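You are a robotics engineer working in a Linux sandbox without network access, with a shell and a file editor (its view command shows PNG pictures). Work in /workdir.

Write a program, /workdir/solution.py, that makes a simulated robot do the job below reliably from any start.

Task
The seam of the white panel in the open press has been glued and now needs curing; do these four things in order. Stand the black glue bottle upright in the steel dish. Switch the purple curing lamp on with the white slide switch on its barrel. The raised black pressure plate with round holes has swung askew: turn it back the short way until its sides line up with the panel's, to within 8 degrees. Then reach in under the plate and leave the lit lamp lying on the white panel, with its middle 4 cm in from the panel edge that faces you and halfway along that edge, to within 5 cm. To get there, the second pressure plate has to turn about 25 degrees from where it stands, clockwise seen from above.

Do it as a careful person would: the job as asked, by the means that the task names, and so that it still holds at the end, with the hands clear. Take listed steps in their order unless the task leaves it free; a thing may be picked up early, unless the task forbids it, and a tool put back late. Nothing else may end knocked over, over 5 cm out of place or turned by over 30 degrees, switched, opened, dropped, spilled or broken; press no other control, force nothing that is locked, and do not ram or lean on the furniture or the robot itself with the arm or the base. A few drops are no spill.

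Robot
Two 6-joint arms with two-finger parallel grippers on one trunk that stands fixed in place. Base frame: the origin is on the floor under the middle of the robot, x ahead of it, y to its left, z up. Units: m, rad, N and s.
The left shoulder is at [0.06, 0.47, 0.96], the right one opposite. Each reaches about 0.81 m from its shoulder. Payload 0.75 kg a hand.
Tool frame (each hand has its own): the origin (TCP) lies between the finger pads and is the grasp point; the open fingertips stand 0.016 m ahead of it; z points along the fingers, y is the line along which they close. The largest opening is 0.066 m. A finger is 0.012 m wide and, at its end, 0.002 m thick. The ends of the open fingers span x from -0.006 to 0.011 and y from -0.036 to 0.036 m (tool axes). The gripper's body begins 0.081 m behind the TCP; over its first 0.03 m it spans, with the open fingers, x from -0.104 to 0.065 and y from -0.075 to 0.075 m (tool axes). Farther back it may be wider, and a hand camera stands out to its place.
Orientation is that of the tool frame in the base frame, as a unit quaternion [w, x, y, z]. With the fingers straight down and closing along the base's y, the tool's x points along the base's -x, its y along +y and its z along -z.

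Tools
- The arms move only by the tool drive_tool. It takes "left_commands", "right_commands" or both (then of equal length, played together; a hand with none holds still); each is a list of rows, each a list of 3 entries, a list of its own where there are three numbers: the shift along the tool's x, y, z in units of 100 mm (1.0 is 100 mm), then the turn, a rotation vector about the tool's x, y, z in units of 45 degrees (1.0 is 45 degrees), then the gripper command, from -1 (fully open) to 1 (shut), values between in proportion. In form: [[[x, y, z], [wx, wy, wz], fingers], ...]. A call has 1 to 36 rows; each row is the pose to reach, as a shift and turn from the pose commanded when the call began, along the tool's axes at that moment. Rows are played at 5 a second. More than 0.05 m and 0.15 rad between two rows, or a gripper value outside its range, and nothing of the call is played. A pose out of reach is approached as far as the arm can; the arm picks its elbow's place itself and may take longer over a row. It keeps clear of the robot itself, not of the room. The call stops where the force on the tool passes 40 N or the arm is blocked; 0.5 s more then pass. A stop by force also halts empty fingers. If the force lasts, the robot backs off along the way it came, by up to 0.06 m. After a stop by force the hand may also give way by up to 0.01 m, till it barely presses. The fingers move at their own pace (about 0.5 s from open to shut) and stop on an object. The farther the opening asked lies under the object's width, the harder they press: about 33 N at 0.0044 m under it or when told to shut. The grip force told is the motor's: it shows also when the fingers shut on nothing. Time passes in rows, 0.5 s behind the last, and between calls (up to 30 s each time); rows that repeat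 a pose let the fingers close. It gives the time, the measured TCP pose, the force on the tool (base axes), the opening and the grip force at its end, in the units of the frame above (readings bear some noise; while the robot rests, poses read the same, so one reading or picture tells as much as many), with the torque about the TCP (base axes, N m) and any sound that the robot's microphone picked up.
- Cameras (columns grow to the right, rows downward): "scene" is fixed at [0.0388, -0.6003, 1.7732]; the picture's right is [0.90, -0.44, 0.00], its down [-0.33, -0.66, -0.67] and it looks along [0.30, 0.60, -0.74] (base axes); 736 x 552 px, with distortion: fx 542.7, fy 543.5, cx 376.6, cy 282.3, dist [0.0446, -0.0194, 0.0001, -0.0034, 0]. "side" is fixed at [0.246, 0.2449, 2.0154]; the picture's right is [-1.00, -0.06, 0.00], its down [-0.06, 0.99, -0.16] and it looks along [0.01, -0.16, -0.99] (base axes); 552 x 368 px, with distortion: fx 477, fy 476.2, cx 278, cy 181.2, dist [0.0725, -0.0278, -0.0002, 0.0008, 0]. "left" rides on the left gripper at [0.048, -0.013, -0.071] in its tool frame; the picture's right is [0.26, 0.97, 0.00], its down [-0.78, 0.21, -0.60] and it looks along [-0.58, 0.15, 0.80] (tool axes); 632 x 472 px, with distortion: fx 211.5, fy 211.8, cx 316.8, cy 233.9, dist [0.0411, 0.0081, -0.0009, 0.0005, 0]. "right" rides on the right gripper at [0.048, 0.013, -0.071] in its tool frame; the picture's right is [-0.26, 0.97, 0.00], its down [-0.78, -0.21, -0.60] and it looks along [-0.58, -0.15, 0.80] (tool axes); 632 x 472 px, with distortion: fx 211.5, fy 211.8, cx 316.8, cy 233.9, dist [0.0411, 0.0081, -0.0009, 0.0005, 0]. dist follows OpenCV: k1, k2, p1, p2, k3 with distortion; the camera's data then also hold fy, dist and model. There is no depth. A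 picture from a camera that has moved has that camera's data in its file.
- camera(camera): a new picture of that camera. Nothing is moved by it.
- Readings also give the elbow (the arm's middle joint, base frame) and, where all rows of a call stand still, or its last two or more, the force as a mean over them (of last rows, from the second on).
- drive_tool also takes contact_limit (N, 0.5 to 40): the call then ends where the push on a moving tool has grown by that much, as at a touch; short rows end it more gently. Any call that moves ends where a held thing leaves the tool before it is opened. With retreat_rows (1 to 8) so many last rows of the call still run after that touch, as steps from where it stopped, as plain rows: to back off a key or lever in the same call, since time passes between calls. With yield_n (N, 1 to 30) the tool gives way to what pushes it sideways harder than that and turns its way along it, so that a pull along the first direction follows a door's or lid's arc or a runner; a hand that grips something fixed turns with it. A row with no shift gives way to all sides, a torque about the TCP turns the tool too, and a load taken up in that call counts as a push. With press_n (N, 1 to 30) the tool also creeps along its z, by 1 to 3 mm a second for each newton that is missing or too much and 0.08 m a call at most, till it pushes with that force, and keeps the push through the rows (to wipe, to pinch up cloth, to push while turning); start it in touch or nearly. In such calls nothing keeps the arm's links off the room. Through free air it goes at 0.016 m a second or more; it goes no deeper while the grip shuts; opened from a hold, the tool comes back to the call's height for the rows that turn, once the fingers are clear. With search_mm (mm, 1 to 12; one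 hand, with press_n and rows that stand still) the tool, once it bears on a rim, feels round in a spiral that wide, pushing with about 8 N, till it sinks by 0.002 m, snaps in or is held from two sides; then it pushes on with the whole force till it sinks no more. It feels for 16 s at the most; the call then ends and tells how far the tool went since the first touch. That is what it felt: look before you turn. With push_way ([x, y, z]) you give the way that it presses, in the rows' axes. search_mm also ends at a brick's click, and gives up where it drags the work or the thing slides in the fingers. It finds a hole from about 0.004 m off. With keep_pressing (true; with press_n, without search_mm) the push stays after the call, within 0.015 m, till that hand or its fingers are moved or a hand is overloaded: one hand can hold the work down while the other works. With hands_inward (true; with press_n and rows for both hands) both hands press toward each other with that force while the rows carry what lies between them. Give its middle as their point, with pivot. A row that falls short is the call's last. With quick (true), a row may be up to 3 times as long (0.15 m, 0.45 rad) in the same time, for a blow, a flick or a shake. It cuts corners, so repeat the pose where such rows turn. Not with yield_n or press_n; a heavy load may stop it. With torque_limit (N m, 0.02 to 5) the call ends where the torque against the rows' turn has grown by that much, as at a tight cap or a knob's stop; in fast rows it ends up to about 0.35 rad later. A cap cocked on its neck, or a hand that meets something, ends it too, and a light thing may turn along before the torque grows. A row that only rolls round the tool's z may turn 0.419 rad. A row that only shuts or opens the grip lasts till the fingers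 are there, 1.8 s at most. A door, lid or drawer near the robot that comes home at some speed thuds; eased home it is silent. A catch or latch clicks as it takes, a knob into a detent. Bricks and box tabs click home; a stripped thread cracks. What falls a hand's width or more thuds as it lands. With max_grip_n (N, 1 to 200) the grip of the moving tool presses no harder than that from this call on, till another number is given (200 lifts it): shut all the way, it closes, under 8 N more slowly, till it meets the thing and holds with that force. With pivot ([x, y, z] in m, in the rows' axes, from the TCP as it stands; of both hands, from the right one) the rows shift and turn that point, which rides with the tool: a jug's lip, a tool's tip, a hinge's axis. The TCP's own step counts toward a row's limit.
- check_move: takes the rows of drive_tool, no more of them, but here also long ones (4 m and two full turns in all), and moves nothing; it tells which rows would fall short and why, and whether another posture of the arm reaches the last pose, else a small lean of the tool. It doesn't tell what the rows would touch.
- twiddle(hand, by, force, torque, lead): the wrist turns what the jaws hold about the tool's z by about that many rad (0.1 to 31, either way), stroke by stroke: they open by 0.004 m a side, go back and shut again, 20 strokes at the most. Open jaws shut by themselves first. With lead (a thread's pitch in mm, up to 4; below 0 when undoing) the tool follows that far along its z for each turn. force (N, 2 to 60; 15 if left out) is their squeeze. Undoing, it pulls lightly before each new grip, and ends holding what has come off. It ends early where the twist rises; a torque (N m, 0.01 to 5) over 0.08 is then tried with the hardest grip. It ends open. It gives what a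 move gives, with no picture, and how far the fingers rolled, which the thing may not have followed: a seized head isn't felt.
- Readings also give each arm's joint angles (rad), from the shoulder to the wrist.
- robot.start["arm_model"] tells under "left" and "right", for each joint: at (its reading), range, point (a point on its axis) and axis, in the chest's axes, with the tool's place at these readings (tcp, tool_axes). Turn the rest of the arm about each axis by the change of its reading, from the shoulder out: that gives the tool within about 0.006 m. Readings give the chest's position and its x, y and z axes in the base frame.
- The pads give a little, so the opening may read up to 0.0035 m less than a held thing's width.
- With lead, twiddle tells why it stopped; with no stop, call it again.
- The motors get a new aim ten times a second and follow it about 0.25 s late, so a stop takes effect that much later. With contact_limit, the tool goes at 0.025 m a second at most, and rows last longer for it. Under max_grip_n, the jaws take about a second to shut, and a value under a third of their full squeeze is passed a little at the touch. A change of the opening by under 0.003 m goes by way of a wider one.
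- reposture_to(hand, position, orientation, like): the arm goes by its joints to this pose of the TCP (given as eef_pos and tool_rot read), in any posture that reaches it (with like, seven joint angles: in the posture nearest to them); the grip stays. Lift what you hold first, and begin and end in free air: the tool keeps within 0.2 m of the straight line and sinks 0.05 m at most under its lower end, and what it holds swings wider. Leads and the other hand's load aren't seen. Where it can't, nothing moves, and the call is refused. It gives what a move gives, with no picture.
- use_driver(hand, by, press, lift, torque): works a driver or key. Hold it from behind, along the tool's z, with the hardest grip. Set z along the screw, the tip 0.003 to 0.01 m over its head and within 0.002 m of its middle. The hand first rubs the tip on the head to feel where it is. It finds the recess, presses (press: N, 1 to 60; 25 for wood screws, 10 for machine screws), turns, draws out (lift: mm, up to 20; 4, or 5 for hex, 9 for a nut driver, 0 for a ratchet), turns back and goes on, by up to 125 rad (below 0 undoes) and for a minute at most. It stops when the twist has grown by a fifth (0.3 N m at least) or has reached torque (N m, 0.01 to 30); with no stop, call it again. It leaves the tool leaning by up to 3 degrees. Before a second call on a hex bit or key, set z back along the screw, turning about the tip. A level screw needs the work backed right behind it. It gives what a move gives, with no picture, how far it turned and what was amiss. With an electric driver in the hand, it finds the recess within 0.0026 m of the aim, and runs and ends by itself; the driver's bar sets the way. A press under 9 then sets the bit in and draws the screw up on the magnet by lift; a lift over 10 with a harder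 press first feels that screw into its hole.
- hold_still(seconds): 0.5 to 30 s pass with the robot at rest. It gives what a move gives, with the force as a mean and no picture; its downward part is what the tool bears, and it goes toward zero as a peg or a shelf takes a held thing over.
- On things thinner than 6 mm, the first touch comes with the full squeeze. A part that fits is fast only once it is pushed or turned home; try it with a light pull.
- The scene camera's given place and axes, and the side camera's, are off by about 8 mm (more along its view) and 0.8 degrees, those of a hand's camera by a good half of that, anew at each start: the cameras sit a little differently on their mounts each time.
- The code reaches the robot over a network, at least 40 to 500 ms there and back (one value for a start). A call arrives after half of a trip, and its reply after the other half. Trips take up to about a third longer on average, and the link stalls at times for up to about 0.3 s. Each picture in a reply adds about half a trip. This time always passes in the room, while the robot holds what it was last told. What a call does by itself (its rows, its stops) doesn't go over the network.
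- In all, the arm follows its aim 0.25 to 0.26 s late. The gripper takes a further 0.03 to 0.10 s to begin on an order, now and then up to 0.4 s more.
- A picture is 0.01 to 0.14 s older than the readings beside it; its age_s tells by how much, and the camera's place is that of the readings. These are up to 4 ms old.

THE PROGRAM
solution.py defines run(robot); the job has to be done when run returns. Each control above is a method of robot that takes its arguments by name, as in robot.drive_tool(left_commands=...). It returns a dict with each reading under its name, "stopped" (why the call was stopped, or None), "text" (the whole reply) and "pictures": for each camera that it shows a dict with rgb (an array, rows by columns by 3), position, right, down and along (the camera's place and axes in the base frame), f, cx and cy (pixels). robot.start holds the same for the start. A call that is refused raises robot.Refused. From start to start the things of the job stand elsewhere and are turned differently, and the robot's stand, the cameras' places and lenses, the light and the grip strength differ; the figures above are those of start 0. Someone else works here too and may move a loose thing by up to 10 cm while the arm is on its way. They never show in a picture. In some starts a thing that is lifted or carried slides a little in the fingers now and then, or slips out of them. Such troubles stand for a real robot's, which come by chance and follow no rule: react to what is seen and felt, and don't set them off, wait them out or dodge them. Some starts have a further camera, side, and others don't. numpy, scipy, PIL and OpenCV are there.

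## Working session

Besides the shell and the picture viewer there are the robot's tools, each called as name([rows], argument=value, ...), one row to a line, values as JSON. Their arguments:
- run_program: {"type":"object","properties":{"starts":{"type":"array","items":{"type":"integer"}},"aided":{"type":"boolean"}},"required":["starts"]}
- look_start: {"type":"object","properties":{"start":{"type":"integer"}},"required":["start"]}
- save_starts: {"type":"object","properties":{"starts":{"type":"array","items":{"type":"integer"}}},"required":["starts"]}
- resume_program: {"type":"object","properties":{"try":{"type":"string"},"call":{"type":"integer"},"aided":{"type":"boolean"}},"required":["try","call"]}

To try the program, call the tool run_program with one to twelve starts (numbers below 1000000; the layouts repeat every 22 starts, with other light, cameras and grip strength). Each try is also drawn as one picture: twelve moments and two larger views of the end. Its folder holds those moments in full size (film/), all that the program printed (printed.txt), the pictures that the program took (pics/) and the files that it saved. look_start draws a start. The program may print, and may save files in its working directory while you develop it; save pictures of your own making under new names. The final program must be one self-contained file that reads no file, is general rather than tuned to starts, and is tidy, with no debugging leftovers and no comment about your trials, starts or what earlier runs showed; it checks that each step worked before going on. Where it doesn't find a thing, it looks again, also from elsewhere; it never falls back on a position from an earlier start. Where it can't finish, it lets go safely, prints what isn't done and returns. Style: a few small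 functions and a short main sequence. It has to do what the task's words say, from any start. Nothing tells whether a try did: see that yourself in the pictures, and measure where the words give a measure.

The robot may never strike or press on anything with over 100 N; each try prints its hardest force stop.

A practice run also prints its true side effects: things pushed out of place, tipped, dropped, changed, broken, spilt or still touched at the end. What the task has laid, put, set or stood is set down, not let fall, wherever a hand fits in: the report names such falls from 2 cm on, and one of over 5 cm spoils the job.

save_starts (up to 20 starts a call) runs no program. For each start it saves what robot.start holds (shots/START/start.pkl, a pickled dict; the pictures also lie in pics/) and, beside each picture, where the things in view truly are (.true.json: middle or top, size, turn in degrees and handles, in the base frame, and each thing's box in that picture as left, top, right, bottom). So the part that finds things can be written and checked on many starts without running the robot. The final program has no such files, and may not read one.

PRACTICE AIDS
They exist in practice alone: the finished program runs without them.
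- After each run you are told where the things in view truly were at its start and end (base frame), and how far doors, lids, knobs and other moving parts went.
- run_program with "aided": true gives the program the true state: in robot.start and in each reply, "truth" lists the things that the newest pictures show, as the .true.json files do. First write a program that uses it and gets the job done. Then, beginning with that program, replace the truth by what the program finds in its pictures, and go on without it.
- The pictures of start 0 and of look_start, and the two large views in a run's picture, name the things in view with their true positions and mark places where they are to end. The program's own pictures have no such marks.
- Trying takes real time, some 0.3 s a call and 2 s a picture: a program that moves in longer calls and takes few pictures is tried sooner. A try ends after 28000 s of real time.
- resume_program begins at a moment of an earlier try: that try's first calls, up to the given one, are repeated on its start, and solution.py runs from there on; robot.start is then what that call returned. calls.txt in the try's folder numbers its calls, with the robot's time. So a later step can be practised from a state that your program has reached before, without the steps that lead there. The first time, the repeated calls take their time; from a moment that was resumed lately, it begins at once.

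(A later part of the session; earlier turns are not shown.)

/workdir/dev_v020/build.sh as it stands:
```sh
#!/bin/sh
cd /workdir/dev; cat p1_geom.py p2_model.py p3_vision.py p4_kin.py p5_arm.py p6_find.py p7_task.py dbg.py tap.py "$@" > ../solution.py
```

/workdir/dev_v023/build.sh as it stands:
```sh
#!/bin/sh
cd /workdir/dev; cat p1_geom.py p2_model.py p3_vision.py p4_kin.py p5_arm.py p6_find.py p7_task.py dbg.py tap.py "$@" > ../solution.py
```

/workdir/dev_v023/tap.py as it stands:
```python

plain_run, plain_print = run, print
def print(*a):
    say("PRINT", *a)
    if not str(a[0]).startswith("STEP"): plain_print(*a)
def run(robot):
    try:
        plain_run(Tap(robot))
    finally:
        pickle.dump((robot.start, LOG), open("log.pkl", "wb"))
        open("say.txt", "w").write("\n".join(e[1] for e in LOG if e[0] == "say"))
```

```bash
cd /workdir/dev && grep -n "" ../runs/025_start73/say.txt | grep -v "plate\|bottle\|dish\|^[0-9]*:route\|    lamp" | awk -F: '$1>180' | cut -c1-120 | head -120
```

```text
182:  seen lamp [-0.255 -0.095  0.799] -102.7 1.0
186:roll 0 0 0.96
188:plan right 20 [-0.246 -0.056  0.82 ] [77. 75.  0.] to [-0.21 -0.25  0.8 ] -80
190:look 20 r [-0.296 -0.027  0.905] [ 10.  86. -90.] d 1.0 0.2 155 0.9
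192:  seen lamp [-0.256 -0.095  0.8  ] -102.6 1.0
196:roll 0 -9 nan
197:look 21 r [-0.248 -0.069  0.866] [76. 75. -1.] d 0.8 0.2 31 0.66
199:  seen lamp [-0.256 -0.094  0.799] -103.0 1.0
203:roll 0 -9 1.0
204:settle 2 1.5 [ 3. 17.  8.  3.  4.  3.]
205:settle 1 0.9 [ 3. 17.  8.  1.  2.  1.]
206:grip 0.0255
207:look 22 r [-0.248 -0.055  0.825] [79. 75.  2.] d 0.0 0.0 10 0.41
208:hand [88.0, 89.0] [0.6, 0.4, -2.4, -0.0, -0.2, -0.6]
214:look 23 r [-0.226 -0.126  0.819] [103.  78.   6.] d 0.0 0.0 23 0.8
215:hand [94.6, 101.7] [-0.6, -0.4, 0.9, 0.6, -3.0, 0.3]
220:look 24 r [-0.218 -0.209  0.836] [101.  77.   1.] d 2.4 0.4 42 0.82
221:hand [104.2, 104.2] [0.7, 0.2, 2.0, 0.4, -0.6, -0.1]
225:settle 0 3.0 [ 3. 17.  8.  1.  2.  1.]
226:down [ 1.3  0.4 -0. ] 10
227:look 25 r [-0.214 -0.209  0.823] [104.  79.   4.] d 0.4 0.1 37 0.87
228:hand [105.1, 105.1] [0.1, 0.0, -0.1, 0.3, -0.5, -0.1]
232:look 26 r [-0.232 -0.297  0.935] [60. 64. -1.] d 1.6 0.3 124 0.64
234:  seen lamp [-0.207 -0.249  0.799] -80.7 1.0
239:roll 0 0 0.91
241:plan right 15 [-0.217 -0.189  0.818] [-81.  44.  -0.] to [-0.098  0.     0.986] 0
243:look 27 r [-0.239 -0.231  0.884] [-77.  61. -57.] d 3.0 0.7 89 0.84
245:  seen lamp [-0.207 -0.25   0.801] -80.5 1.0
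249:roll 0 -9 0.98
251:look 28 r [-0.222 -0.157  0.849] [-80.  44.   0.] d 1.8 0.1 76 0.93
253:  seen lamp [-0.207 -0.252  0.8  ] -80.7 1.0
257:roll 0 0 nan
258:settle 1 2.3 [ 3. 18.  9.  2.  6.  1.]
259:settle 2 0.7 [ 3. 18.  9.  2.  6.  1.]
260:grip 0.0255
261:look 29 r [-0.218 -0.194  0.825] [-81.  44.  -0.] d 0.0 0.0 16 0.89
262:hand [82.2, 82.2] [0.5, -0.6, -2.2, 0.1, -0.2, -0.3]
267:look 30 r [-0.239 -0.178  0.91 ] [-61.  47.   5.] d 0.7 0.2 62 0.85
268:PRINT Setback: the thing has slipped from its grip.
269:STOPPED t: 353.7
270:left_eef_pos: [0.2705, 0.3561, 1.1516]
271:left_tool_rot: [0.058, 0.239, 0.969, -0.001]
272:left_contact_force: [0.1, 0.1, 0.2]
273:left_mean force: [-0.22, -0.06, -0.38]
274:left_moment: [-0.03, 0.05, 0.0]
275:left_opening: 0.066
276:left_grip_force: 0.1
277:left_joint angles: [0.52, -0.422, 0.0, 1.682, -0.03, 1.77, 0.028]
278:left_elbow: [0.001, 0.5039, 1.2582]
279:right_eef_pos: [0.2628, -0.2363, 0.9081]
280:right_tool_rot: 
281:look 31 r [-0.261 -0.159  0.917] [-60.  50.  -0.] d 0.6 0.1 78 0.79
283:  seen lamp [-0.212 -0.247  0.8  ] -70.0 1.0
287:roll 0 0 0.97
289:plan right 8 [-0.233 -0.19   0.82 ] [-84.  44.   0.] to [-0.098  0.     0.986] 0
290:look 32 r [-0.244 -0.158  0.881] [-75.  47.  -1.] d 0.9 0.1 84 0.93
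292:  seen lamp [-0.213 -0.249  0.8  ] -70.2 1.0
296:roll 0 0 nan
297:look 33 r [-0.236 -0.158  0.85 ] [-85.  44.  -0.] d 0.8 0.1 88 0.89
299:  seen lamp [-0.213 -0.248  0.801] -69.6 1.0
303:roll 0 0 nan
304:settle 1 2.1 [ 3. 18.  8.  3.  5.  1.]
305:settle 1 1.0 [ 3. 18.  8.  3.  5.  1.]
306:grip 0.0255
307:look 34 r [-0.234 -0.194  0.827] [-84.  44.  -0.] d 0.5 0.1 31 0.83
308:hand [92.3, 99.3] [1.7, -0.5, -2.8, 0.6, -0.3, 0.5]
313:look 35 r [-0.256 -0.153  0.935] [-54.  49.   1.] d 0.5 0.3 61 0.78
314:PRINT Setback: the thing has slipped from its grip.
315:STOPPED t: 382.6
316:left_eef_pos: [0.2706, 0.3561, 1.1516]
317:left_tool_rot: [0.058, 0.239, 0.969, -0.001]
318:left_contact_force: [0.1, -0.6, -0.2]
319:left_mean force: [0.12, 0.18, 0.07]
320:left_moment: [0.0, 0.01, -0.03]
321:left_opening: 0.066
322:left_grip_force: 0.0
323:left_joint angles: [0.52, -0.422, 0.0, 1.682, -0.03, 1.77, 0.028]
324:left_elbow: [0.001, 0.5039, 1.2582]
325:right_eef_pos: [0.2472, -0.2125, 0.9336]
326:right_tool_rot: [
327:look 36 r [-0.309 -0.131  0.936] [-41.  50.  -1.] d 1.6 0.3 105 0.96
330:  seen lamp [-0.238 -0.194  0.801] -83.6 1.0
334:roll 0 0 0.94
335:plan right 24 [-0.237 -0.204  0.821] [-84.  90.   0.] to [-0.21 -0.25  0.8 ] -80
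337:look 37 r [-0.273 -0.176  0.894] [-84.  82. -15.] d 1.8 0.3 99 0.84
339:  seen lamp [-0.236 -0.2    0.795] -83.7 1.0
343:roll 0 -9 0.86
344:look 38 r [-0.237 -0.205  0.865] [-162.   90.  -79.] d 0.7 0.2 107 0.98
346:  seen lamp [-0.239 -0.198  0.798] -83.1 1.0
350:roll 0 0 0.91
351:settle 1 1.9 [ 3. 18.  8.  2.  5.  1.]
352:settle 1 1.1 [ 3. 18.  8.  2.  5.  1.]
353:grip 0.0255
354:look 39 r [-0.239 -0.208  0.826] [-117.   90.  -34.] d 0.9 0.1 59 0.97
355:hand [122.7, 122.7] [2.0, -0.3, -2.2, 0.9, -0.3, 0.7]
359:look 40 r [-0.208 -0.262  0.833] [ 40.  89. 119.] d 0.3 0.1 41 1.0
360:hand [129.9, 127.0] [8.4, -0.2, 15.8, 1.4, -0.5, -2.9]
364:look 41 r [-0.207 -0.271  0.848] [ 31.  87. 113.] d 0.7 0.2 41 0.96
365:hand [128.0, 128.0] [0.1, 0.1, -0.1, 0.1, -0.0, -0.0]
369:settle 0 1.3 [ 3. 18.  8.  2.  5.  1.]
370:down [ 1.   0.4 -0.9] 20
371:look 42 r [-0.206 -0.27   0.832] [ 35.  87. 117.] d 0.3 0.0 38 0.97
372:hand [130.0, 130.0] [0.2, 0.0, -0.2, 0.2, -0.7, 0.5]
376:look 43 r [-0.255 -0.217  0.935] [-39.  65.   1.] d 1.0 0.4 91 0.88
378:  seen lamp [-0.208 -0.248  0.801] -80.5 1.0
382:roll 0 0 0.98
384:plan right 15 [-0.218 -0.189  0.82 ] [-80.  44.  -0.] to [-0.098  0.     0.986] 0
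386:look 44 r [-0.238 -0.17   0.874] [-71.  52.  -3.] d 0.2 0.2 75 0.92
388:  seen lamp [-0.206 -0.25   0.799] -80.7 1.0
392:roll 0 0 nan
394:look 45 r [-0.222 -0.155  0.851] [-80.  44.   1.] d 1.0 0.1 76 0.9
396:  seen lamp [-0.208 -0.25   0.8  ] -81.1 1.0
400:roll 0 0 nan
401:settle 1 1.5 [ 3. 18.  9.  4.  5.  2.]
402:settle 1 1.5 [ 3. 18.  9.  4.  5.  2.]
403:grip 0.0255
404:look 46 r [-0.217 -0.192  0.827] [-81.  44.   0.] d 0.0 0.0 17 0.92
405:hand [85.8, 86.6] [0.4, -1.3, -1.3, 0.5, -0.2, 0.0]
410:look 47 r [-0.206 -0.141  1.031] [-45.  45.  -2.] d 1.0 0.3 120 0.84
411:hand [81.0, 76.0] [-0.7, 0.7, -1.1, 0.2, 6.6, 0.3]
```

```bash
cd /workdir/dev && rm -f /tmp/lampviews.pkl && python final.py && ./build.sh && mkdir -p /workdir/dev_v026 && cp p?_*.py dbg.py tap.py final.py build.sh /workdir/dev_v026/ && df -h /workdir | tail -1
```

```text
never used {'run'}
1603 lines, longest 120
/dev/vda        252G  9.8G   72G  12% /
```

run_program(starts=[78,79,80,81,82,83,84,85,86,87,93,95])

```text
start 78: the program ran to its end; ended at 401 s after 218 calls; force stops 0; side effects: none; picture: runs/026_start78/film.png
truly, at the start (base frame, m): glue bottle middle [0.266, 0.112, 0.861], turned 33.0 degrees; kitting dish middle [0.389, 0.327, 0.821], turned -125.0 degrees; curing lamp switch middle [0.314, -0.108, 0.83], slid to 0.0 (shut 0.0, open 0.008); second pressure plate middle [0.504, -0.007, 1.109], turned to 25.0 degrees (shut 0.0, open 360.0); curing lamp middle [0.321, -0.111, 0.813], turned 150.0 degrees; finished cover panel middle [0.504, -0.007, 0.981], turned 0.0 degrees; second full-turn button middle [0.532, 0.469, 1.223], slid to -0.0 (shut 0.0, open 0.004); second speed switch middle [0.54, 0.554, 1.227], turned to 90.0 degrees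 (shut 0.0, open 90.0); second front lifting shoe middle [0.504, -0.147, 0.968], slid to -0.0 (shut 0.0, open 0.022); lid middle [0.266, 0.112, 0.918], turned 33.0 degrees; second back lifting shoe middle [0.504, 0.133, 0.968], slid to -0.0 (shut 0.0, open 0.022)
truly, at the end (base frame, m): glue bottle middle [0.389, 0.325, 0.875], turned 65.0 degrees; kitting dish middle [0.389, 0.327, 0.821], turned -125.0 degrees; curing lamp switch middle [0.422, -0.008, 1.016], slid to 0.008 (shut 0.0, open 0.008); second pressure plate middle [0.504, -0.007, 1.109], turned to -1.2 degrees (shut 0.0, open 360.0); curing lamp middle [0.406, -0.008, 0.999], turned 0.0 degrees; finished cover panel middle [0.504, -0.007, 0.981], turned 0.0 degrees; lid middle [0.389, 0.325, 0.932], turned 65.0 degrees; second full-turn button middle [0.532, 0.469, 1.223], slid to -0.0 (shut 0.0, open 0.004); second speed switch middle [0.54, 0.554, 1.227], turned to 90.0 degrees (shut 0.0, open 90.0); second front lifting shoe middle [0.504, -0.147, 0.968], slid to -0.0 (shut 0.0, open 0.022); second back lifting shoe middle [0.504, 0.133, 0.968], slid to -0.0 (shut 0.0, open 0.022); second left lifting shoe middle [0.364, -0.007, 0.968], slid to -0.0 (shut 0.0, open 0.022); second press ram middle [0.502, -0.007, 1.217], slid to 0.11 (shut -0.008, open 0.11)
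truly, parts that move: curing lamp switch slides from 0 (shut) to 8 (open) mm: 0 at the start, 0 to 8 on the way, 8 at the end; second pressure plate turns from 0 (shut) to 360 (open) degrees: 25 at the start, -1.2 to 25 on the way, -1.2 at the end; second full-turn button slides from 0 (shut) to 4 (open) mm: -0 at the start, -0 to -0 on the way, -0 at the end; second speed switch turns from 0 (shut) to 90 (open) degrees: 90 at the start, 90 to 90 on the way, 90 at the end; second front lifting shoe slides from 0 (shut) to 22 (open) mm: -0 at the start, -0 to -0 on the way, -0 at the end; second back lifting shoe slides from 0 (shut) to 22 (open) mm: -0 at the start, -0 to -0 on the way, -0 at the end; second left lifting shoe slides from 0 (shut) to 22 (open) mm: -0 at the start, -0 to -0 on the way, -0 at the end; second press ram slides from -8 (shut) to 110 (open) mm: 110 at the start, 110 to 110 on the way, 110 at the end

start 79: the program ran to its end; ended at 363 s after 206 calls; force stops 0; side effects: none; picture: runs/026_start79/film.png
truly, at the start (base frame, m): glue bottle middle [0.438, -0.019, 0.861], turned 63.0 degrees; kitting dish middle [0.372, 0.203, 0.821], turned -14.0 degrees; curing lamp switch middle [0.357, -0.149, 0.83], slid to 0.0 (shut 0.0, open 0.008); second pressure plate middle [0.554, -0.157, 1.109], turned to 25.0 degrees (shut 0.0, open 360.0); curing lamp middle [0.363, -0.155, 0.813], turned 140.0 degrees; finished cover panel middle [0.554, -0.157, 0.981], turned 0.0 degrees; second zero button middle [0.582, 0.489, 1.223], slid to -0.0 (shut 0.0, open 0.004); second speed switch middle [0.59, 0.404, 1.227], turned to 90.0 degrees (shut 0.0, open 90.0); second full-turn button middle [0.582, 0.319, 1.223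], slid to -0.0 (shut 0.0, open 0.004); second front lifting shoe middle [0.554, -0.297, 0.968], slid to -0.0 (shut 0.0, open 0.022); second left lifting shoe middle [0.414, -0.157, 0.968], slid to -0.0 (shut 0.0, open 0.022); second press ram middle [0.552, -0.157, 1.217], slid to 0.11 (shut -0.008, open 0.11)
truly, at the end (base frame, m): glue bottle middle [0.375, 0.2, 0.875], turned 51.0 degrees; kitting dish middle [0.372, 0.203, 0.821], turned -14.0 degrees; curing lamp switch middle [0.478, -0.154, 1.016], slid to 0.008 (shut 0.0, open 0.008); second pressure plate middle [0.554, -0.157, 1.109], turned to -2.6 degrees (shut 0.0, open 360.0); curing lamp middle [0.462, -0.155, 0.999], turned 2.0 degrees; finished cover panel middle [0.554, -0.157, 0.981], turned 0.0 degrees; lid middle [0.375, 0.2, 0.932], turned 51.0 degrees; second left lifting shoe middle [0.414, -0.157, 0.968], slid to -0.0 (shut 0.0, open 0.022); second full-turn button middle [0.582, 0.319, 1.223], slid to -0.0 (shut 0.0, open 0.004); second speed switch middle [0.59, 0.404, 1.227], turned to 90.0 degrees (shut 0.0, open 90.0); second front lifting shoe middle [0.554, -0.297, 0.968], slid to -0.0 (shut 0.0, open 0.022); second zero button middle [0.582, 0.489, 1.223], slid to -0.0 (shut 0.0, open 0.004); second press ram middle [0.552, -0.157, 1.217], slid to 0.11 (shut -0.008, open 0.11); second turntable middle [0.554, -0.157, 0.944], turned to -0.0 degrees (shut 0.0, open 360.0)
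truly, parts that move: curing lamp switch slides from 0 (shut) to 8 (open) mm: 0 at the start, 0 to 8 on the way, 8 at the end; second pressure plate turns from 0 (shut) to 360 (open) degrees: 25 at the start, -2.6 to 25 on the way, -2.6 at the end; second zero button slides from 0 (shut) to 4 (open) mm: -0 at the start, -0 to -0 on the way, -0 at the end; second speed switch turns from 0 (shut) to 90 (open) degrees: 90 at the start, 90 to 90 on the way, 90 at the end; second full-turn button slides from 0 (shut) to 4 (open) mm: -0 at the start, -0 to -0 on the way, -0 at the end; second front lifting shoe slides from 0 (shut) to 22 (open) mm: -0 at the start, -0 to -0 on the way, -0 at the end; second left lifting shoe slides from 0 (shut) to 22 (open) mm: -0 at the start, -0 to -0 on the way, -0 at the end; second press ram slides from -8 (shut) to 110 (open) mm: 110 at the start, 110 to 110 on the way, 110 at the end

start 80: the program ran to its end; ended at 327 s after 205 calls; force stops 0; side effects: none; picture: runs/026_start80/film.png
truly, at the start (base frame, m): glue bottle middle [0.324, 0.119, 0.861], turned -12.0 degrees; kitting dish middle [0.368, 0.303, 0.821], turned 156.0 degrees; curing lamp switch middle [0.339, -0.05, 0.83], slid to 0.0 (shut 0.0, open 0.008); second pressure plate middle [0.554, -0.007, 1.109], turned to 25.0 degrees (shut 0.0, open 360.0); curing lamp middle [0.345, -0.056, 0.813], turned 134.0 degrees; finished cover panel middle [0.554, -0.007, 0.981], turned 0.0 degrees; lid middle [0.324, 0.119, 0.918], turned -12.0 degrees
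truly, at the end (base frame, m): glue bottle middle [0.368, 0.295, 0.875], turned 16.0 degrees; kitting dish middle [0.368, 0.303, 0.821], turned 156.0 degrees; curing lamp switch middle [0.479, -0.008, 1.016], slid to 0.008 (shut 0.0, open 0.008); second pressure plate middle [0.554, -0.007, 1.109], turned to 2.5 degrees (shut 0.0, open 360.0); curing lamp middle [0.463, -0.008, 0.999], turned 1.0 degrees; finished cover panel middle [0.554, -0.007, 0.981], turned 0.0 degrees; lid middle [0.368, 0.295, 0.932], turned 16.0 degrees; second front lifting shoe middle [0.554, -0.147, 0.968], slid to -0.0 (shut 0.0, open 0.022); second back lifting shoe middle [0.554, 0.133, 0.968], slid to -0.0 (shut 0.0, open 0.022); second left lifting shoe middle [0.414, -0.007, 0.968], slid to -0.0 (shut 0.0, open 0.022)
truly, parts that move: curing lamp switch slides from 0 (shut) to 8 (open) mm: 0 at the start, 0 to 8 on the way, 8 at the end; second pressure plate turns from 0 (shut) to 360 (open) degrees: 25 at the start, 2.5 to 25 on the way, 2.5 at the end; second left lifting shoe slides from 0 (shut) to 22 (open) mm: -0 at the start, -0 to -0 on the way, -0 at the end; second back lifting shoe slides from 0 (shut) to 22 (open) mm: -0 at the start, -0 to -0 on the way, -0 at the end; second press ram slides from -8 (shut) to 110 (open) mm: 110 at the start, 110 to 110 on the way, 110 at the end; second front lifting shoe slides from 0 (shut) to 22 (open) mm: -0 at the start, -0 to -0 on the way, -0 at the end; second turntable turns from 0 (shut) to 360 (open) degrees: 0 at the start, 0 to 0 on the way, -0 at the end
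Setback: the thing is not in front of the hand.

start 81: the program ran to its end; ended at 332 s after 194 calls; force stops 0; side effects: none; picture: runs/026_start81/film.png
truly, at the start (base frame, m): glue bottle middle [0.247, 0.172, 0.861], turned -144.0 degrees; kitting dish middle [0.416, 0.306, 0.821], turned 103.0 degrees; curing lamp switch middle [0.304, -0.088, 0.83], slid to 0.0 (shut 0.0, open 0.008); second pressure plate middle [0.504, -0.007, 1.109], turned to 25.0 degrees (shut 0.0, open 360.0); curing lamp middle [0.31, -0.093, 0.813], turned 140.0 degrees; finished cover panel middle [0.504, -0.007, 0.981], turned 0.0 degrees; lid middle [0.247, 0.172, 0.918], turned -144.0 degrees; second back lifting shoe middle [0.504, 0.133, 0.968], slid to -0.0 (shut 0.0, open 0.022)
truly, at the end (base frame, m): glue bottle middle [0.421, 0.304, 0.875], turned -84.0 degrees; kitting dish middle [0.416, 0.306, 0.821], turned 103.0 degrees; curing lamp switch middle [0.422, -0.005, 1.016], slid to 0.008 (shut 0.0, open 0.008); second pressure plate middle [0.504, -0.007, 1.109], turned to -0.1 degrees (shut 0.0, open 360.0); curing lamp middle [0.406, -0.005, 0.999], turned 1.0 degrees; finished cover panel middle [0.504, -0.007, 0.981], turned 0.0 degrees; lid middle [0.421, 0.304, 0.932], turned -84.0 degrees; second front lifting shoe middle [0.504, -0.147, 0.968], slid to -0.0 (shut 0.0, open 0.022); second back lifting shoe middle [0.504, 0.133, 0.968], slid to -0.0 (shut 0.0, open 0.022); second left lifting shoe middle [0.364, -0.007, 0.968], slid to -0.0 (shut 0.0, open 0.022); second press ram middle [0.502, -0.007, 1.217], slid to 0.11 (shut -0.008, open 0.11)
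truly, parts that move: curing lamp switch slides from 0 (shut) to 8 (open) mm: 0 at the start, 0 to 8 on the way, 8 at the end; second pressure plate turns from 0 (shut) to 360 (open) degrees: 25 at the start, -0.1 to 25 on the way, -0.1 at the end; second back lifting shoe slides from 0 (shut) to 22 (open) mm: -0 at the start, -0 to -0 on the way, -0 at the end; second left lifting shoe slides from 0 (shut) to 22 (open) mm: -0 at the start, -0 to -0 on the way, -0 at the end; second press ram slides from -8 (shut) to 110 (open) mm: 110 at the start, 110 to 110 on the way, 110 at the end; second front lifting shoe slides from 0 (shut) to 22 (open) mm: -0 at the start, -0 to -0 on the way, -0 at the end; second turntable turns from 0 (shut) to 360 (open) degrees: 0 at the start, 0 to 0 on the way, -0 at the end

start 82: the program ran to its end; ended at 560 s after 288 calls; force stops 0; side effects: none; picture: runs/026_start82/film.png
truly, at the start (base frame, m): glue bottle middle [0.377, 0.127, 0.861], turned -88.0 degrees; kitting dish middle [0.285, 0.254, 0.821], turned -85.0 degrees; curing lamp switch middle [0.388, -0.038, 0.83], slid to 0.0 (shut 0.0, open 0.008); second pressure plate middle [0.504, -0.007, 1.109], turned to 25.0 degrees (shut 0.0, open 360.0); curing lamp middle [0.386, -0.046, 0.813], turned 72.0 degrees; finished cover panel middle [0.504, -0.007, 0.981], turned 0.0 degrees; second front lifting shoe middle [0.504, -0.147, 0.968], slid to -0.0 (shut 0.0, open 0.022); lid middle [0.377, 0.127, 0.918], turned -88.0 degrees
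truly, at the end (base frame, m): glue bottle middle [0.261, 0.233, 0.875], turned -29.0 degrees; kitting dish middle [0.285, 0.254, 0.821], turned -85.0 degrees; curing lamp switch middle [0.422, -0.003, 1.016], slid to 0.008 (shut 0.0, open 0.008); second pressure plate middle [0.504, -0.007, 1.109], turned to 2.2 degrees (shut 0.0, open 360.0); curing lamp middle [0.406, -0.004, 0.999], turned 0.0 degrees; finished cover panel middle [0.504, -0.007, 0.981], turned 0.0 degrees; lid middle [0.261, 0.233, 0.932], turned -29.0 degrees; second front lifting shoe middle [0.504, -0.147, 0.968], slid to -0.0 (shut 0.0, open 0.022); second back lifting shoe middle [0.504, 0.133, 0.968], slid to -0.0 (shut 0.0, open 0.022); second left lifting shoe middle [0.364, -0.007, 0.968], slid to -0.0 (shut 0.0, open 0.022); second press ram middle [0.502, -0.007, 1.217], slid to 0.11 (shut -0.008, open 0.11)
truly, parts that move: curing lamp switch slides from 0 (shut) to 8 (open) mm: 0 at the start, 0 to 8 on the way, 8 at the end; second pressure plate turns from 0 (shut) to 360 (open) degrees: 25 at the start, 2.2 to 25 on the way, 2.2 at the end; second front lifting shoe slides from 0 (shut) to 22 (open) mm: -0 at the start, -0 to -0 on the way, -0 at the end; second left lifting shoe slides from 0 (shut) to 22 (open) mm: -0 at the start, -0 to -0 on the way, -0 at the end; second press ram slides from -8 (shut) to 110 (open) mm: 110 at the start, 110 to 110 on the way, 110 at the end; second back lifting shoe slides from 0 (shut) to 22 (open) mm: -0 at the start, -0 to -0 on the way, -0 at the end; second turntable turns from 0 (shut) to 360 (open) degrees: 0 at the start, 0 to 0 on the way, 0 at the end
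Setback: the thing does not get to its place.
Setback: the thing has been moved.

start 83: the program ran to its end; ended at 368 s after 211 calls; force stops 0; side effects: none; picture: runs/026_start83/film.png
truly, at the start (base frame, m): glue bottle middle [0.247, 0.145, 0.861], turned 122.0 degrees; kitting dish middle [0.306, 0.296, 0.821], turned 167.0 degrees; curing lamp switch middle [0.311, -0.018, 0.83], slid to 0.0 (shut 0.0, open 0.008); second pressure plate middle [0.504, -0.007, 1.109], turned to 25.0 degrees (shut 0.0, open 360.0); curing lamp middle [0.316, -0.025, 0.813], turned 125.0 degrees; finished cover panel middle [0.504, -0.007, 0.981], turned 0.0 degrees; second full-turn button middle [0.532, 0.469, 1.223], slid to -0.0 (shut 0.0, open 0.004); second speed switch middle [0.54, 0.554, 1.227], turned to 90.0 degrees (shut 0.0, open 90.0); lid middle [0.247, 0.145, 0.918], turned 122.0 degrees; second front lifting shoe middle [0.504, -0.147, 0.968], slid to -0.0 (shut 0.0, open 0.022); second back lifting shoe middle [0.504, 0.133, 0.968], slid to -0.0 (shut 0.0, open 0.022)
truly, at the end (base frame, m): glue bottle middle [0.311, 0.299, 0.875], turned 158.0 degrees; kitting dish middle [0.306, 0.296, 0.821], turned 167.0 degrees; curing lamp switch middle [0.423, -0.006, 1.016], slid to 0.008 (shut 0.0, open 0.008); second pressure plate middle [0.504, -0.007, 1.109], turned to 1.8 degrees (shut 0.0, open 360.0); curing lamp middle [0.407, -0.006, 0.999], turned 1.0 degrees; finished cover panel middle [0.504, -0.007, 0.981], turned 0.0 degrees; lid middle [0.311, 0.299, 0.932], turned 158.0 degrees; second full-turn button middle [0.532, 0.469, 1.223], slid to -0.0 (shut 0.0, open 0.004); second speed switch middle [0.54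, 0.554, 1.227], turned to 90.0 degrees (shut 0.0, open 90.0); second front lifting shoe middle [0.504, -0.147, 0.968], slid to -0.0 (shut 0.0, open 0.022); second back lifting shoe middle [0.504, 0.133, 0.968], slid to -0.0 (shut 0.0, open 0.022); second left lifting shoe middle [0.364, -0.007, 0.968], slid to -0.0 (shut 0.0, open 0.022); second press ram middle [0.502, -0.007, 1.217], slid to 0.11 (shut -0.008, open 0.11)
truly, parts that move: curing lamp switch slides from 0 (shut) to 8 (open) mm: 0 at the start, 0 to 8 on the way, 8 at the end; second pressure plate turns from 0 (shut) to 360 (open) degrees: 25 at the start, 1.8 to 25 on the way, 1.8 at the end; second full-turn button slides from 0 (shut) to 4 (open) mm: -0 at the start, -0 to -0 on the way, -0 at the end; second speed switch turns from 0 (shut) to 90 (open) degrees: 90 at the start, 90 to 90 on the way, 90 at the end; second front lifting shoe slides from 0 (shut) to 22 (open) mm: -0 at the start, -0 to -0 on the way, -0 at the end; second back lifting shoe slides from 0 (shut) to 22 (open) mm: -0 at the start, -0 to -0 on the way, -0 at the end; second left lifting shoe slides from 0 (shut) to 22 (open) mm: -0 at the start, -0 to -0 on the way, -0 at the end; second press ram slides from -8 (shut) to 110 (open) mm: 110 at the start, 110 to 110 on the way, 110 at the end
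Setback: the thing has been moved.

start 84: the program ran to its end; ended at 347 s after 164 calls; force stops 0; side effects: none; picture: runs/026_start84/film.png
truly, at the start (base frame, m): glue bottle middle [0.392, 0.061, 0.861], turned 104.0 degrees; kitting dish middle [0.304, 0.269, 0.821], turned 116.0 degrees; curing lamp switch middle [0.32, -0.148, 0.83], slid to 0.0 (shut 0.0, open 0.008); second pressure plate middle [0.504, -0.007, 1.109], turned to 25.0 degrees (shut 0.0, open 360.0); curing lamp middle [0.317, -0.141, 0.813], turned -68.0 degrees; finished cover panel middle [0.504, -0.007, 0.981], turned 0.0 degrees; second speed switch middle [0.54, 0.554, 1.227], turned to 90.0 degrees (shut 0.0, open 90.0); second back lifting shoe middle [0.504, 0.133, 0.968], slid to -0.0 (shut 0.0, open 0.022)
truly, at the end (base frame, m): glue bottle middle [0.303, 0.261, 0.875], turned 176.0 degrees; kitting dish middle [0.304, 0.269, 0.821], turned 116.0 degrees; curing lamp switch middle [0.424, -0.008, 1.016], slid to 0.008 (shut 0.0, open 0.008); second pressure plate middle [0.504, -0.007, 1.109], turned to 1.1 degrees (shut 0.0, open 360.0); curing lamp middle [0.408, -0.008, 0.999], turned 0.0 degrees; finished cover panel middle [0.504, -0.007, 0.981], turned 0.0 degrees; lid middle [0.303, 0.261, 0.932], turned 176.0 degrees; second speed switch middle [0.54, 0.554, 1.227], turned to 90.0 degrees (shut 0.0, open 90.0); second front lifting shoe middle [0.504, -0.147, 0.968], slid to -0.0 (shut 0.0, open 0.022); second back lifting shoe middle [0.504, 0.133, 0.968], slid to -0.0 (shut 0.0, open 0.022); second left lifting shoe middle [0.364, -0.007, 0.968], slid to -0.0 (shut 0.0, open 0.022); second press ram middle [0.502, -0.007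, 1.217], slid to 0.11 (shut -0.008, open 0.11)
truly, parts that move: curing lamp switch slides from 0 (shut) to 8 (open) mm: 0 at the start, 0 to 8 on the way, 8 at the end; second pressure plate turns from 0 (shut) to 360 (open) degrees: 25 at the start, 1.1 to 25 on the way, 1.1 at the end; second speed switch turns from 0 (shut) to 90 (open) degrees: 90 at the start, 90 to 90 on the way, 90 at the end; second back lifting shoe slides from 0 (shut) to 22 (open) mm: -0 at the start, -0 to -0 on the way, -0 at the end; second left lifting shoe slides from 0 (shut) to 22 (open) mm: -0 at the start, -0 to -0 on the way, -0 at the end; second press ram slides from -8 (shut) to 110 (open) mm: 110 at the start, 110 to 110 on the way, 110 at the end; second turntable turns from 0 (shut) to 360 (open) degrees: 0 at the start, 0 to 0 on the way, 0 at the end; second front lifting shoe slides from 0 (shut) to 22 (open) mm: -0 at the start, -0 to -0 on the way, -0 at the end

start 85: the program ran to its end; ended at 306 s after 148 calls; force stops 0; side effects: none; picture: runs/026_start85/film.png
truly, at the start (base frame, m): glue bottle middle [0.346, -0.088, 0.861], turned -106.0 degrees; kitting dish middle [0.392, 0.221, 0.821], turned -57.0 degrees; curing lamp switch middle [0.384, -0.168, 0.83], slid to 0.0 (shut 0.0, open 0.008); second pressure plate middle [0.604, -0.107, 1.109], turned to 25.0 degrees (shut 0.0, open 360.0); curing lamp middle [0.376, -0.169, 0.813], turned 11.0 degrees; finished cover panel middle [0.604, -0.107, 0.981], turned 0.0 degrees; second front lifting shoe middle [0.604, -0.247, 0.968], slid to -0.0 (shut 0.0, open 0.022); second left lifting shoe middle [0.464, -0.107, 0.968], slid to -0.0 (shut 0.0, open 0.022)
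truly, at the end (base frame, m): glue bottle middle [0.395, 0.225, 0.875], turned -37.0 degrees; kitting dish middle [0.392, 0.221, 0.821], turned -57.0 degrees; curing lamp switch middle [0.528, -0.106, 1.016], slid to 0.008 (shut 0.0, open 0.008); second pressure plate middle [0.604, -0.107, 1.109], turned to 2.7 degrees (shut 0.0, open 360.0); curing lamp middle [0.512, -0.106, 0.999], turned 0.0 degrees; finished cover panel middle [0.604, -0.107, 0.981], turned 0.0 degrees; lid middle [0.395, 0.225, 0.932], turned -37.0 degrees; second left lifting shoe middle [0.464, -0.107, 0.968], slid to -0.0 (shut 0.0, open 0.022); second front lifting shoe middle [0.604, -0.247, 0.968], slid to -0.0 (shut 0.0, open 0.022); second press ram middle [0.602, -0.107, 1.217], slid to 0.11 (shut -0.008, open 0.11)
truly, parts that move: curing lamp switch slides from 0 (shut) to 8 (open) mm: 0 at the start, 0 to 8 on the way, 8 at the end; second pressure plate turns from 0 (shut) to 360 (open) degrees: 25 at the start, 2.7 to 25 on the way, 2.7 at the end; second front lifting shoe slides from 0 (shut) to 22 (open) mm: -0 at the start, -0 to -0 on the way, -0 at the end; second left lifting shoe slides from 0 (shut) to 22 (open) mm: -0 at the start, -0 to -0 on the way, -0 at the end; second press ram slides from -8 (shut) to 110 (open) mm: 110 at the start, 110 to 110 on the way, 110 at the end; second turntable turns from 0 (shut) to 360 (open) degrees: 0 at the start, 0 to 0 on the way, -0 at the end; second back lifting shoe slides from 0 (shut) to 22 (open) mm: -0 at the start, -0 to -0 on the way, -0 at the end

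start 86: the program ran to its end; ended at 358 s after 191 calls; force stops 0; side effects: none; picture: runs/026_start86/film.png
truly, at the start (base frame, m): glue bottle middle [0.425, 0.029, 0.861], turned 38.0 degrees; kitting dish middle [0.456, 0.178, 0.821], turned 90.0 degrees; curing lamp switch middle [0.285, -0.088, 0.83], slid to 0.0 (shut 0.0, open 0.008); second pressure plate middle [0.504, -0.107, 1.109], turned to 25.0 degrees (shut 0.0, open 360.0); curing lamp middle [0.29, -0.081, 0.813], turned -122.0 degrees; finished cover panel middle [0.504, -0.107, 0.981], turned 0.0 degrees; second speed switch middle [0.54, 0.454, 1.227], turned to 90.0 degrees (shut 0.0, open 90.0); second full-turn button middle [0.532, 0.369, 1.223], slid to -0.0 (shut 0.0, open 0.004); second front lifting shoe middle [0.504, -0.247, 0.968], slid to -0.0 (shut 0.0, open 0.022); second left lifting shoe middle [0.364, -0.107, 0.968], slid to -0.0 (shut 0.0, open 0.022); second press ram middle [0.502, -0.107, 1.217], slid to 0.11 (shut -0.008, open 0.11)
truly, at the end (base frame, m): glue bottle middle [0.457, 0.178, 0.875], turned 49.0 degrees; kitting dish middle [0.456, 0.178, 0.821], turned 90.0 degrees; curing lamp switch middle [0.423, -0.105, 1.016], slid to 0.008 (shut 0.0, open 0.008); second pressure plate middle [0.504, -0.107, 1.109], turned to 0.7 degrees (shut 0.0, open 360.0); curing lamp middle [0.407, -0.105, 0.999], turned 1.0 degrees; finished cover panel middle [0.504, -0.107, 0.981], turned 0.0 degrees; second full-turn button middle [0.532, 0.369, 1.223], slid to -0.0 (shut 0.0, open 0.004); second speed switch middle [0.54, 0.454, 1.227], turned to 90.0 degrees (shut 0.0, open 90.0); second front lifting shoe middle [0.504, -0.247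, 0.968], slid to -0.0 (shut 0.0, open 0.022); second left lifting shoe middle [0.364, -0.107, 0.968], slid to -0.0 (shut 0.0, open 0.022); second press ram middle [0.502, -0.107, 1.217], slid to 0.11 (shut -0.008, open 0.11); lid middle [0.457, 0.178, 0.932], turned 49.0 degrees; second turntable middle [0.504, -0.107, 0.944], turned to -0.0 degrees (shut 0.0, open 360.0)
truly, parts that move: curing lamp switch slides from 0 (shut) to 8 (open) mm: 0 at the start, 0 to 8 on the way, 8 at the end; second pressure plate turns from 0 (shut) to 360 (open) degrees: 25 at the start, 0.4 to 25 on the way, 0.7 at the end; second speed switch turns from 0 (shut) to 90 (open) degrees: 90 at the start, 90 to 90 on the way, 90 at the end; second full-turn button slides from 0 (shut) to 4 (open) mm: -0 at the start, -0 to -0 on the way, -0 at the end; second front lifting shoe slides from 0 (shut) to 22 (open) mm: -0 at the start, -0 to -0 on the way, -0 at the end; second left lifting shoe slides from 0 (shut) to 22 (open) mm: -0 at the start, -0 to -0 on the way, -0 at the end; second press ram slides from -8 (shut) to 110 (open) mm: 110 at the start, 110 to 110 on the way, 110 at the end; second back lifting shoe slides from 0 (shut) to 22 (open) mm: -0 at the start, -0 to -0 on the way, -0 at the end

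start 87: the program ran to its end; ended at 364 s after 205 calls; force stops 0; side effects: none; picture: runs/026_start87/film.png
truly, at the start (base frame, m): glue bottle middle [0.321, 0.053, 0.861], turned -37.0 degrees; kitting dish middle [0.347, 0.292, 0.821], turned 43.0 degrees; curing lamp switch middle [0.295, -0.15, 0.83], slid to 0.0 (shut 0.0, open 0.008); second pressure plate middle [0.504, -0.007, 1.109], turned to 25.0 degrees (shut 0.0, open 360.0); curing lamp middle [0.288, -0.147, 0.813], turned -29.0 degrees; finished cover panel middle [0.504, -0.007, 0.981], turned 0.0 degrees; second front lifting shoe middle [0.504, -0.147, 0.968], slid to -0.0 (shut 0.0, open 0.022); second back lifting shoe middle [0.504, 0.133, 0.968], slid to -0.0 (shut 0.0, open 0.022)
truly, at the end (base frame, m): glue bottle middle [0.348, 0.297, 0.875], turned -2.0 degrees; kitting dish middle [0.347, 0.292, 0.821], turned 43.0 degrees; curing lamp switch middle [0.421, -0.005, 1.016], slid to 0.008 (shut 0.0, open 0.008); second pressure plate middle [0.504, -0.007, 1.109], turned to 0.8 degrees (shut 0.0, open 360.0); curing lamp middle [0.405, -0.005, 0.999], turned 0.0 degrees; finished cover panel middle [0.504, -0.007, 0.981], turned 0.0 degrees; lid middle [0.348, 0.297, 0.932], turned -2.0 degrees; second front lifting shoe middle [0.504, -0.147, 0.968], slid to -0.0 (shut 0.0, open 0.022); second back lifting shoe middle [0.504, 0.133, 0.968], slid to -0.0 (shut 0.0, open 0.022); second left lifting shoe middle [0.364, -0.007, 0.968], slid to -0.0 (shut 0.0, open 0.022); second press ram middle [0.502, -0.007, 1.217], slid to 0.11 (shut -0.008, open 0.11)
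truly, parts that move: curing lamp switch slides from 0 (shut) to 8 (open) mm: 0 at the start, 0 to 8 on the way, 8 at the end; second pressure plate turns from 0 (shut) to 360 (open) degrees: 25 at the start, 0.8 to 25 on the way, 0.8 at the end; second front lifting shoe slides from 0 (shut) to 22 (open) mm: -0 at the start, -0 to -0 on the way, -0 at the end; second back lifting shoe slides from 0 (shut) to 22 (open) mm: -0 at the start, -0 to -0 on the way, -0 at the end; second left lifting shoe slides from 0 (shut) to 22 (open) mm: -0 at the start, -0 to -0 on the way, -0 at the end; second press ram slides from -8 (shut) to 110 (open) mm: 110 at the start, 110 to 110 on the way, 110 at the end; second turntable turns from 0 (shut) to 360 (open) degrees: 0 at the start, 0 to 0 on the way, -0 at the end

start 93: the program ran to its end; ended at 332 s after 194 calls; force stops 0; side effects: none; picture: runs/026_start93/film.png
truly, at the start (base frame, m): glue bottle middle [0.271, 0.14, 0.861], turned 99.0 degrees; kitting dish middle [0.401, 0.392, 0.821], turned -88.0 degrees; curing lamp switch middle [0.356, -0.1, 0.83], slid to 0.0 (shut 0.0, open 0.008); second pressure plate middle [0.504, 0.043, 1.109], turned to 25.0 degrees (shut 0.0, open 360.0); curing lamp middle [0.358, -0.092, 0.813], turned -108.0 degrees; finished cover panel middle [0.504, 0.043, 0.981], turned 0.0 degrees; second full-turn button middle [0.532, 0.519, 1.223], slid to -0.0 (shut 0.0, open 0.004); second speed switch middle [0.54, 0.604, 1.227], turned to 90.0 degrees (shut 0.0, open 90.0); lid middle [0.271, 0.14, 0.918], turned 99.0 degrees
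truly, at the end (base frame, m): glue bottle middle [0.402, 0.392, 0.875], turned 131.0 degrees; kitting dish middle [0.401, 0.392, 0.821], turned -88.0 degrees; curing lamp switch middle [0.419, 0.042, 1.016], slid to 0.008 (shut 0.0, open 0.008); second pressure plate middle [0.504, 0.043, 1.109], turned to 0.5 degrees (shut 0.0, open 360.0); curing lamp middle [0.403, 0.042, 0.999], turned 0.0 degrees; finished cover panel middle [0.504, 0.043, 0.981], turned 0.0 degrees; lid middle [0.402, 0.392, 0.932], turned 131.0 degrees; second full-turn button middle [0.532, 0.519, 1.223], slid to -0.0 (shut 0.0, open 0.004); second back lifting shoe middle [0.504, 0.183, 0.968], slid to -0.0 (shut 0.0, open 0.022); second speed switch middle [0.54, 0.604, 1.227], turned to 90.0 degrees (shut 0.0, open 90.0); second left lifting shoe middle [0.364, 0.043, 0.968], slid to -0.0 (shut 0.0, open 0.022); second press ram middle [0.502, 0.043, 1.217], slid to 0.11 (shut -0.008, open 0.11); second front lifting shoe middle [0.504, -0.097, 0.968], slid to -0.0 (shut 0.0, open 0.022)
truly, parts that move: curing lamp switch slides from 0 (shut) to 8 (open) mm: 0 at the start, 0 to 8 on the way, 8 at the end; second pressure plate turns from 0 (shut) to 360 (open) degrees: 25 at the start, 0.5 to 25 on the way, 0.5 at the end; second full-turn button slides from 0 (shut) to 4 (open) mm: -0 at the start, -0 to -0 on the way, -0 at the end; second speed switch turns from 0 (shut) to 90 (open) degrees: 90 at the start, 90 to 90 on the way, 90 at the end; second left lifting shoe slides from 0 (shut) to 22 (open) mm: -0 at the start, -0 to -0 on the way, -0 at the end; second press ram slides from -8 (shut) to 110 (open) mm: 110 at the start, 110 to 110 on the way, 110 at the end; second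 turntable turns from 0 (shut) to 360 (open) degrees: 0 at the start, 0 to 0 on the way, 0 at the end; second back lifting shoe slides from 0 (shut) to 22 (open) mm: -0 at the start, -0 to -0 on the way, -0 at the end
Setback: the thing has been moved.

start 95: the program ran to its end; ended at 317 s after 173 calls; force stops 0; side effects: none; picture: runs/026_start95/film.png
truly, at the start (base frame, m): glue bottle middle [0.436, 0.089, 0.861], turned 43.0 degrees; kitting dish middle [0.39, 0.264, 0.821], turned 115.0 degrees; curing lamp switch middle [0.247, -0.154, 0.83], slid to 0.0 (shut 0.0, open 0.008); second pressure plate middle [0.504, -0.057, 1.109], turned to 25.0 degrees (shut 0.0, open 360.0); curing lamp middle [0.249, -0.146, 0.813], turned -103.0 degrees; finished cover panel middle [0.504, -0.057, 0.981], turned 0.0 degrees; second full-turn button middle [0.532, 0.419, 1.223], slid to -0.0 (shut 0.0, open 0.004); second speed switch middle [0.54, 0.504, 1.227], turned to 90.0 degrees (shut 0.0, open 90.0); second front lifting shoe middle [0.504, -0.197, 0.968], slid to -0.0 (shut 0.0, open 0.022); lid middle [0.436, 0.089, 0.918], turned 43.0 degrees; second back lifting shoe middle [0.504, 0.083, 0.968], slid to -0.0 (shut 0.0, open 0.022)
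truly, at the end (base frame, m): glue bottle middle [0.39, 0.258, 0.875], turned 60.0 degrees; kitting dish middle [0.39, 0.264, 0.821], turned 116.0 degrees; curing lamp switch middle [0.423, -0.056, 1.016], slid to 0.008 (shut 0.0, open 0.008); second pressure plate middle [0.504, -0.057, 1.109], turned to 1.8 degrees (shut 0.0, open 360.0); curing lamp middle [0.407, -0.056, 0.999], turned 1.0 degrees; finished cover panel middle [0.504, -0.057, 0.981], turned 0.0 degrees; lid middle [0.39, 0.258, 0.932], turned 60.0 degrees; second full-turn button middle [0.532, 0.419, 1.223], slid to -0.0 (shut 0.0, open 0.004); second speed switch middle [0.54, 0.504, 1.227], turned to 90.0 degrees (shut 0.0, open 90.0); second front lifting shoe middle [0.504, -0.197, 0.968], slid to -0.0 (shut 0.0, open 0.022); second left lifting shoe middle [0.364, -0.057, 0.968], slid to -0.0 (shut 0.0, open 0.022); second press ram middle [0.502, -0.057, 1.217], slid to 0.11 (shut -0.008, open 0.11); second back lifting shoe middle [0.504, 0.083, 0.968], slid to -0.0 (shut 0.0, open 0.022); second turntable middle [0.504, -0.057, 0.944], turned to 0.0 degrees (shut 0.0, open 360.0)
truly, parts that move: curing lamp switch slides from 0 (shut) to 8 (open) mm: 0 at the start, 0 to 8 on the way, 8 at the end; second pressure plate turns from 0 (shut) to 360 (open) degrees: 25 at the start, 1.7 to 25 on the way, 1.8 at the end; second full-turn button slides from 0 (shut) to 4 (open) mm: -0 at the start, -0 to -0 on the way, -0 at the end; second speed switch turns from 0 (shut) to 90 (open) degrees: 90 at the start, 90 to 90 on the way, 90 at the end; second front lifting shoe slides from 0 (shut) to 22 (open) mm: -0 at the start, -0 to -0 on the way, -0 at the end; second back lifting shoe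 slides from 0 (shut) to 22 (open) mm: -0 at the start, -0 to -0 on the way, -0 at the end; second left lifting shoe slides from 0 (shut) to 22 (open) mm: -0 at the start, -0 to -0 on the way, -0 at the end; second press ram slides from -8 (shut) to 110 (open) mm: 110 at the start, 110 to 110 on the way, 110 at the end
Setback: the thing has been moved.
```

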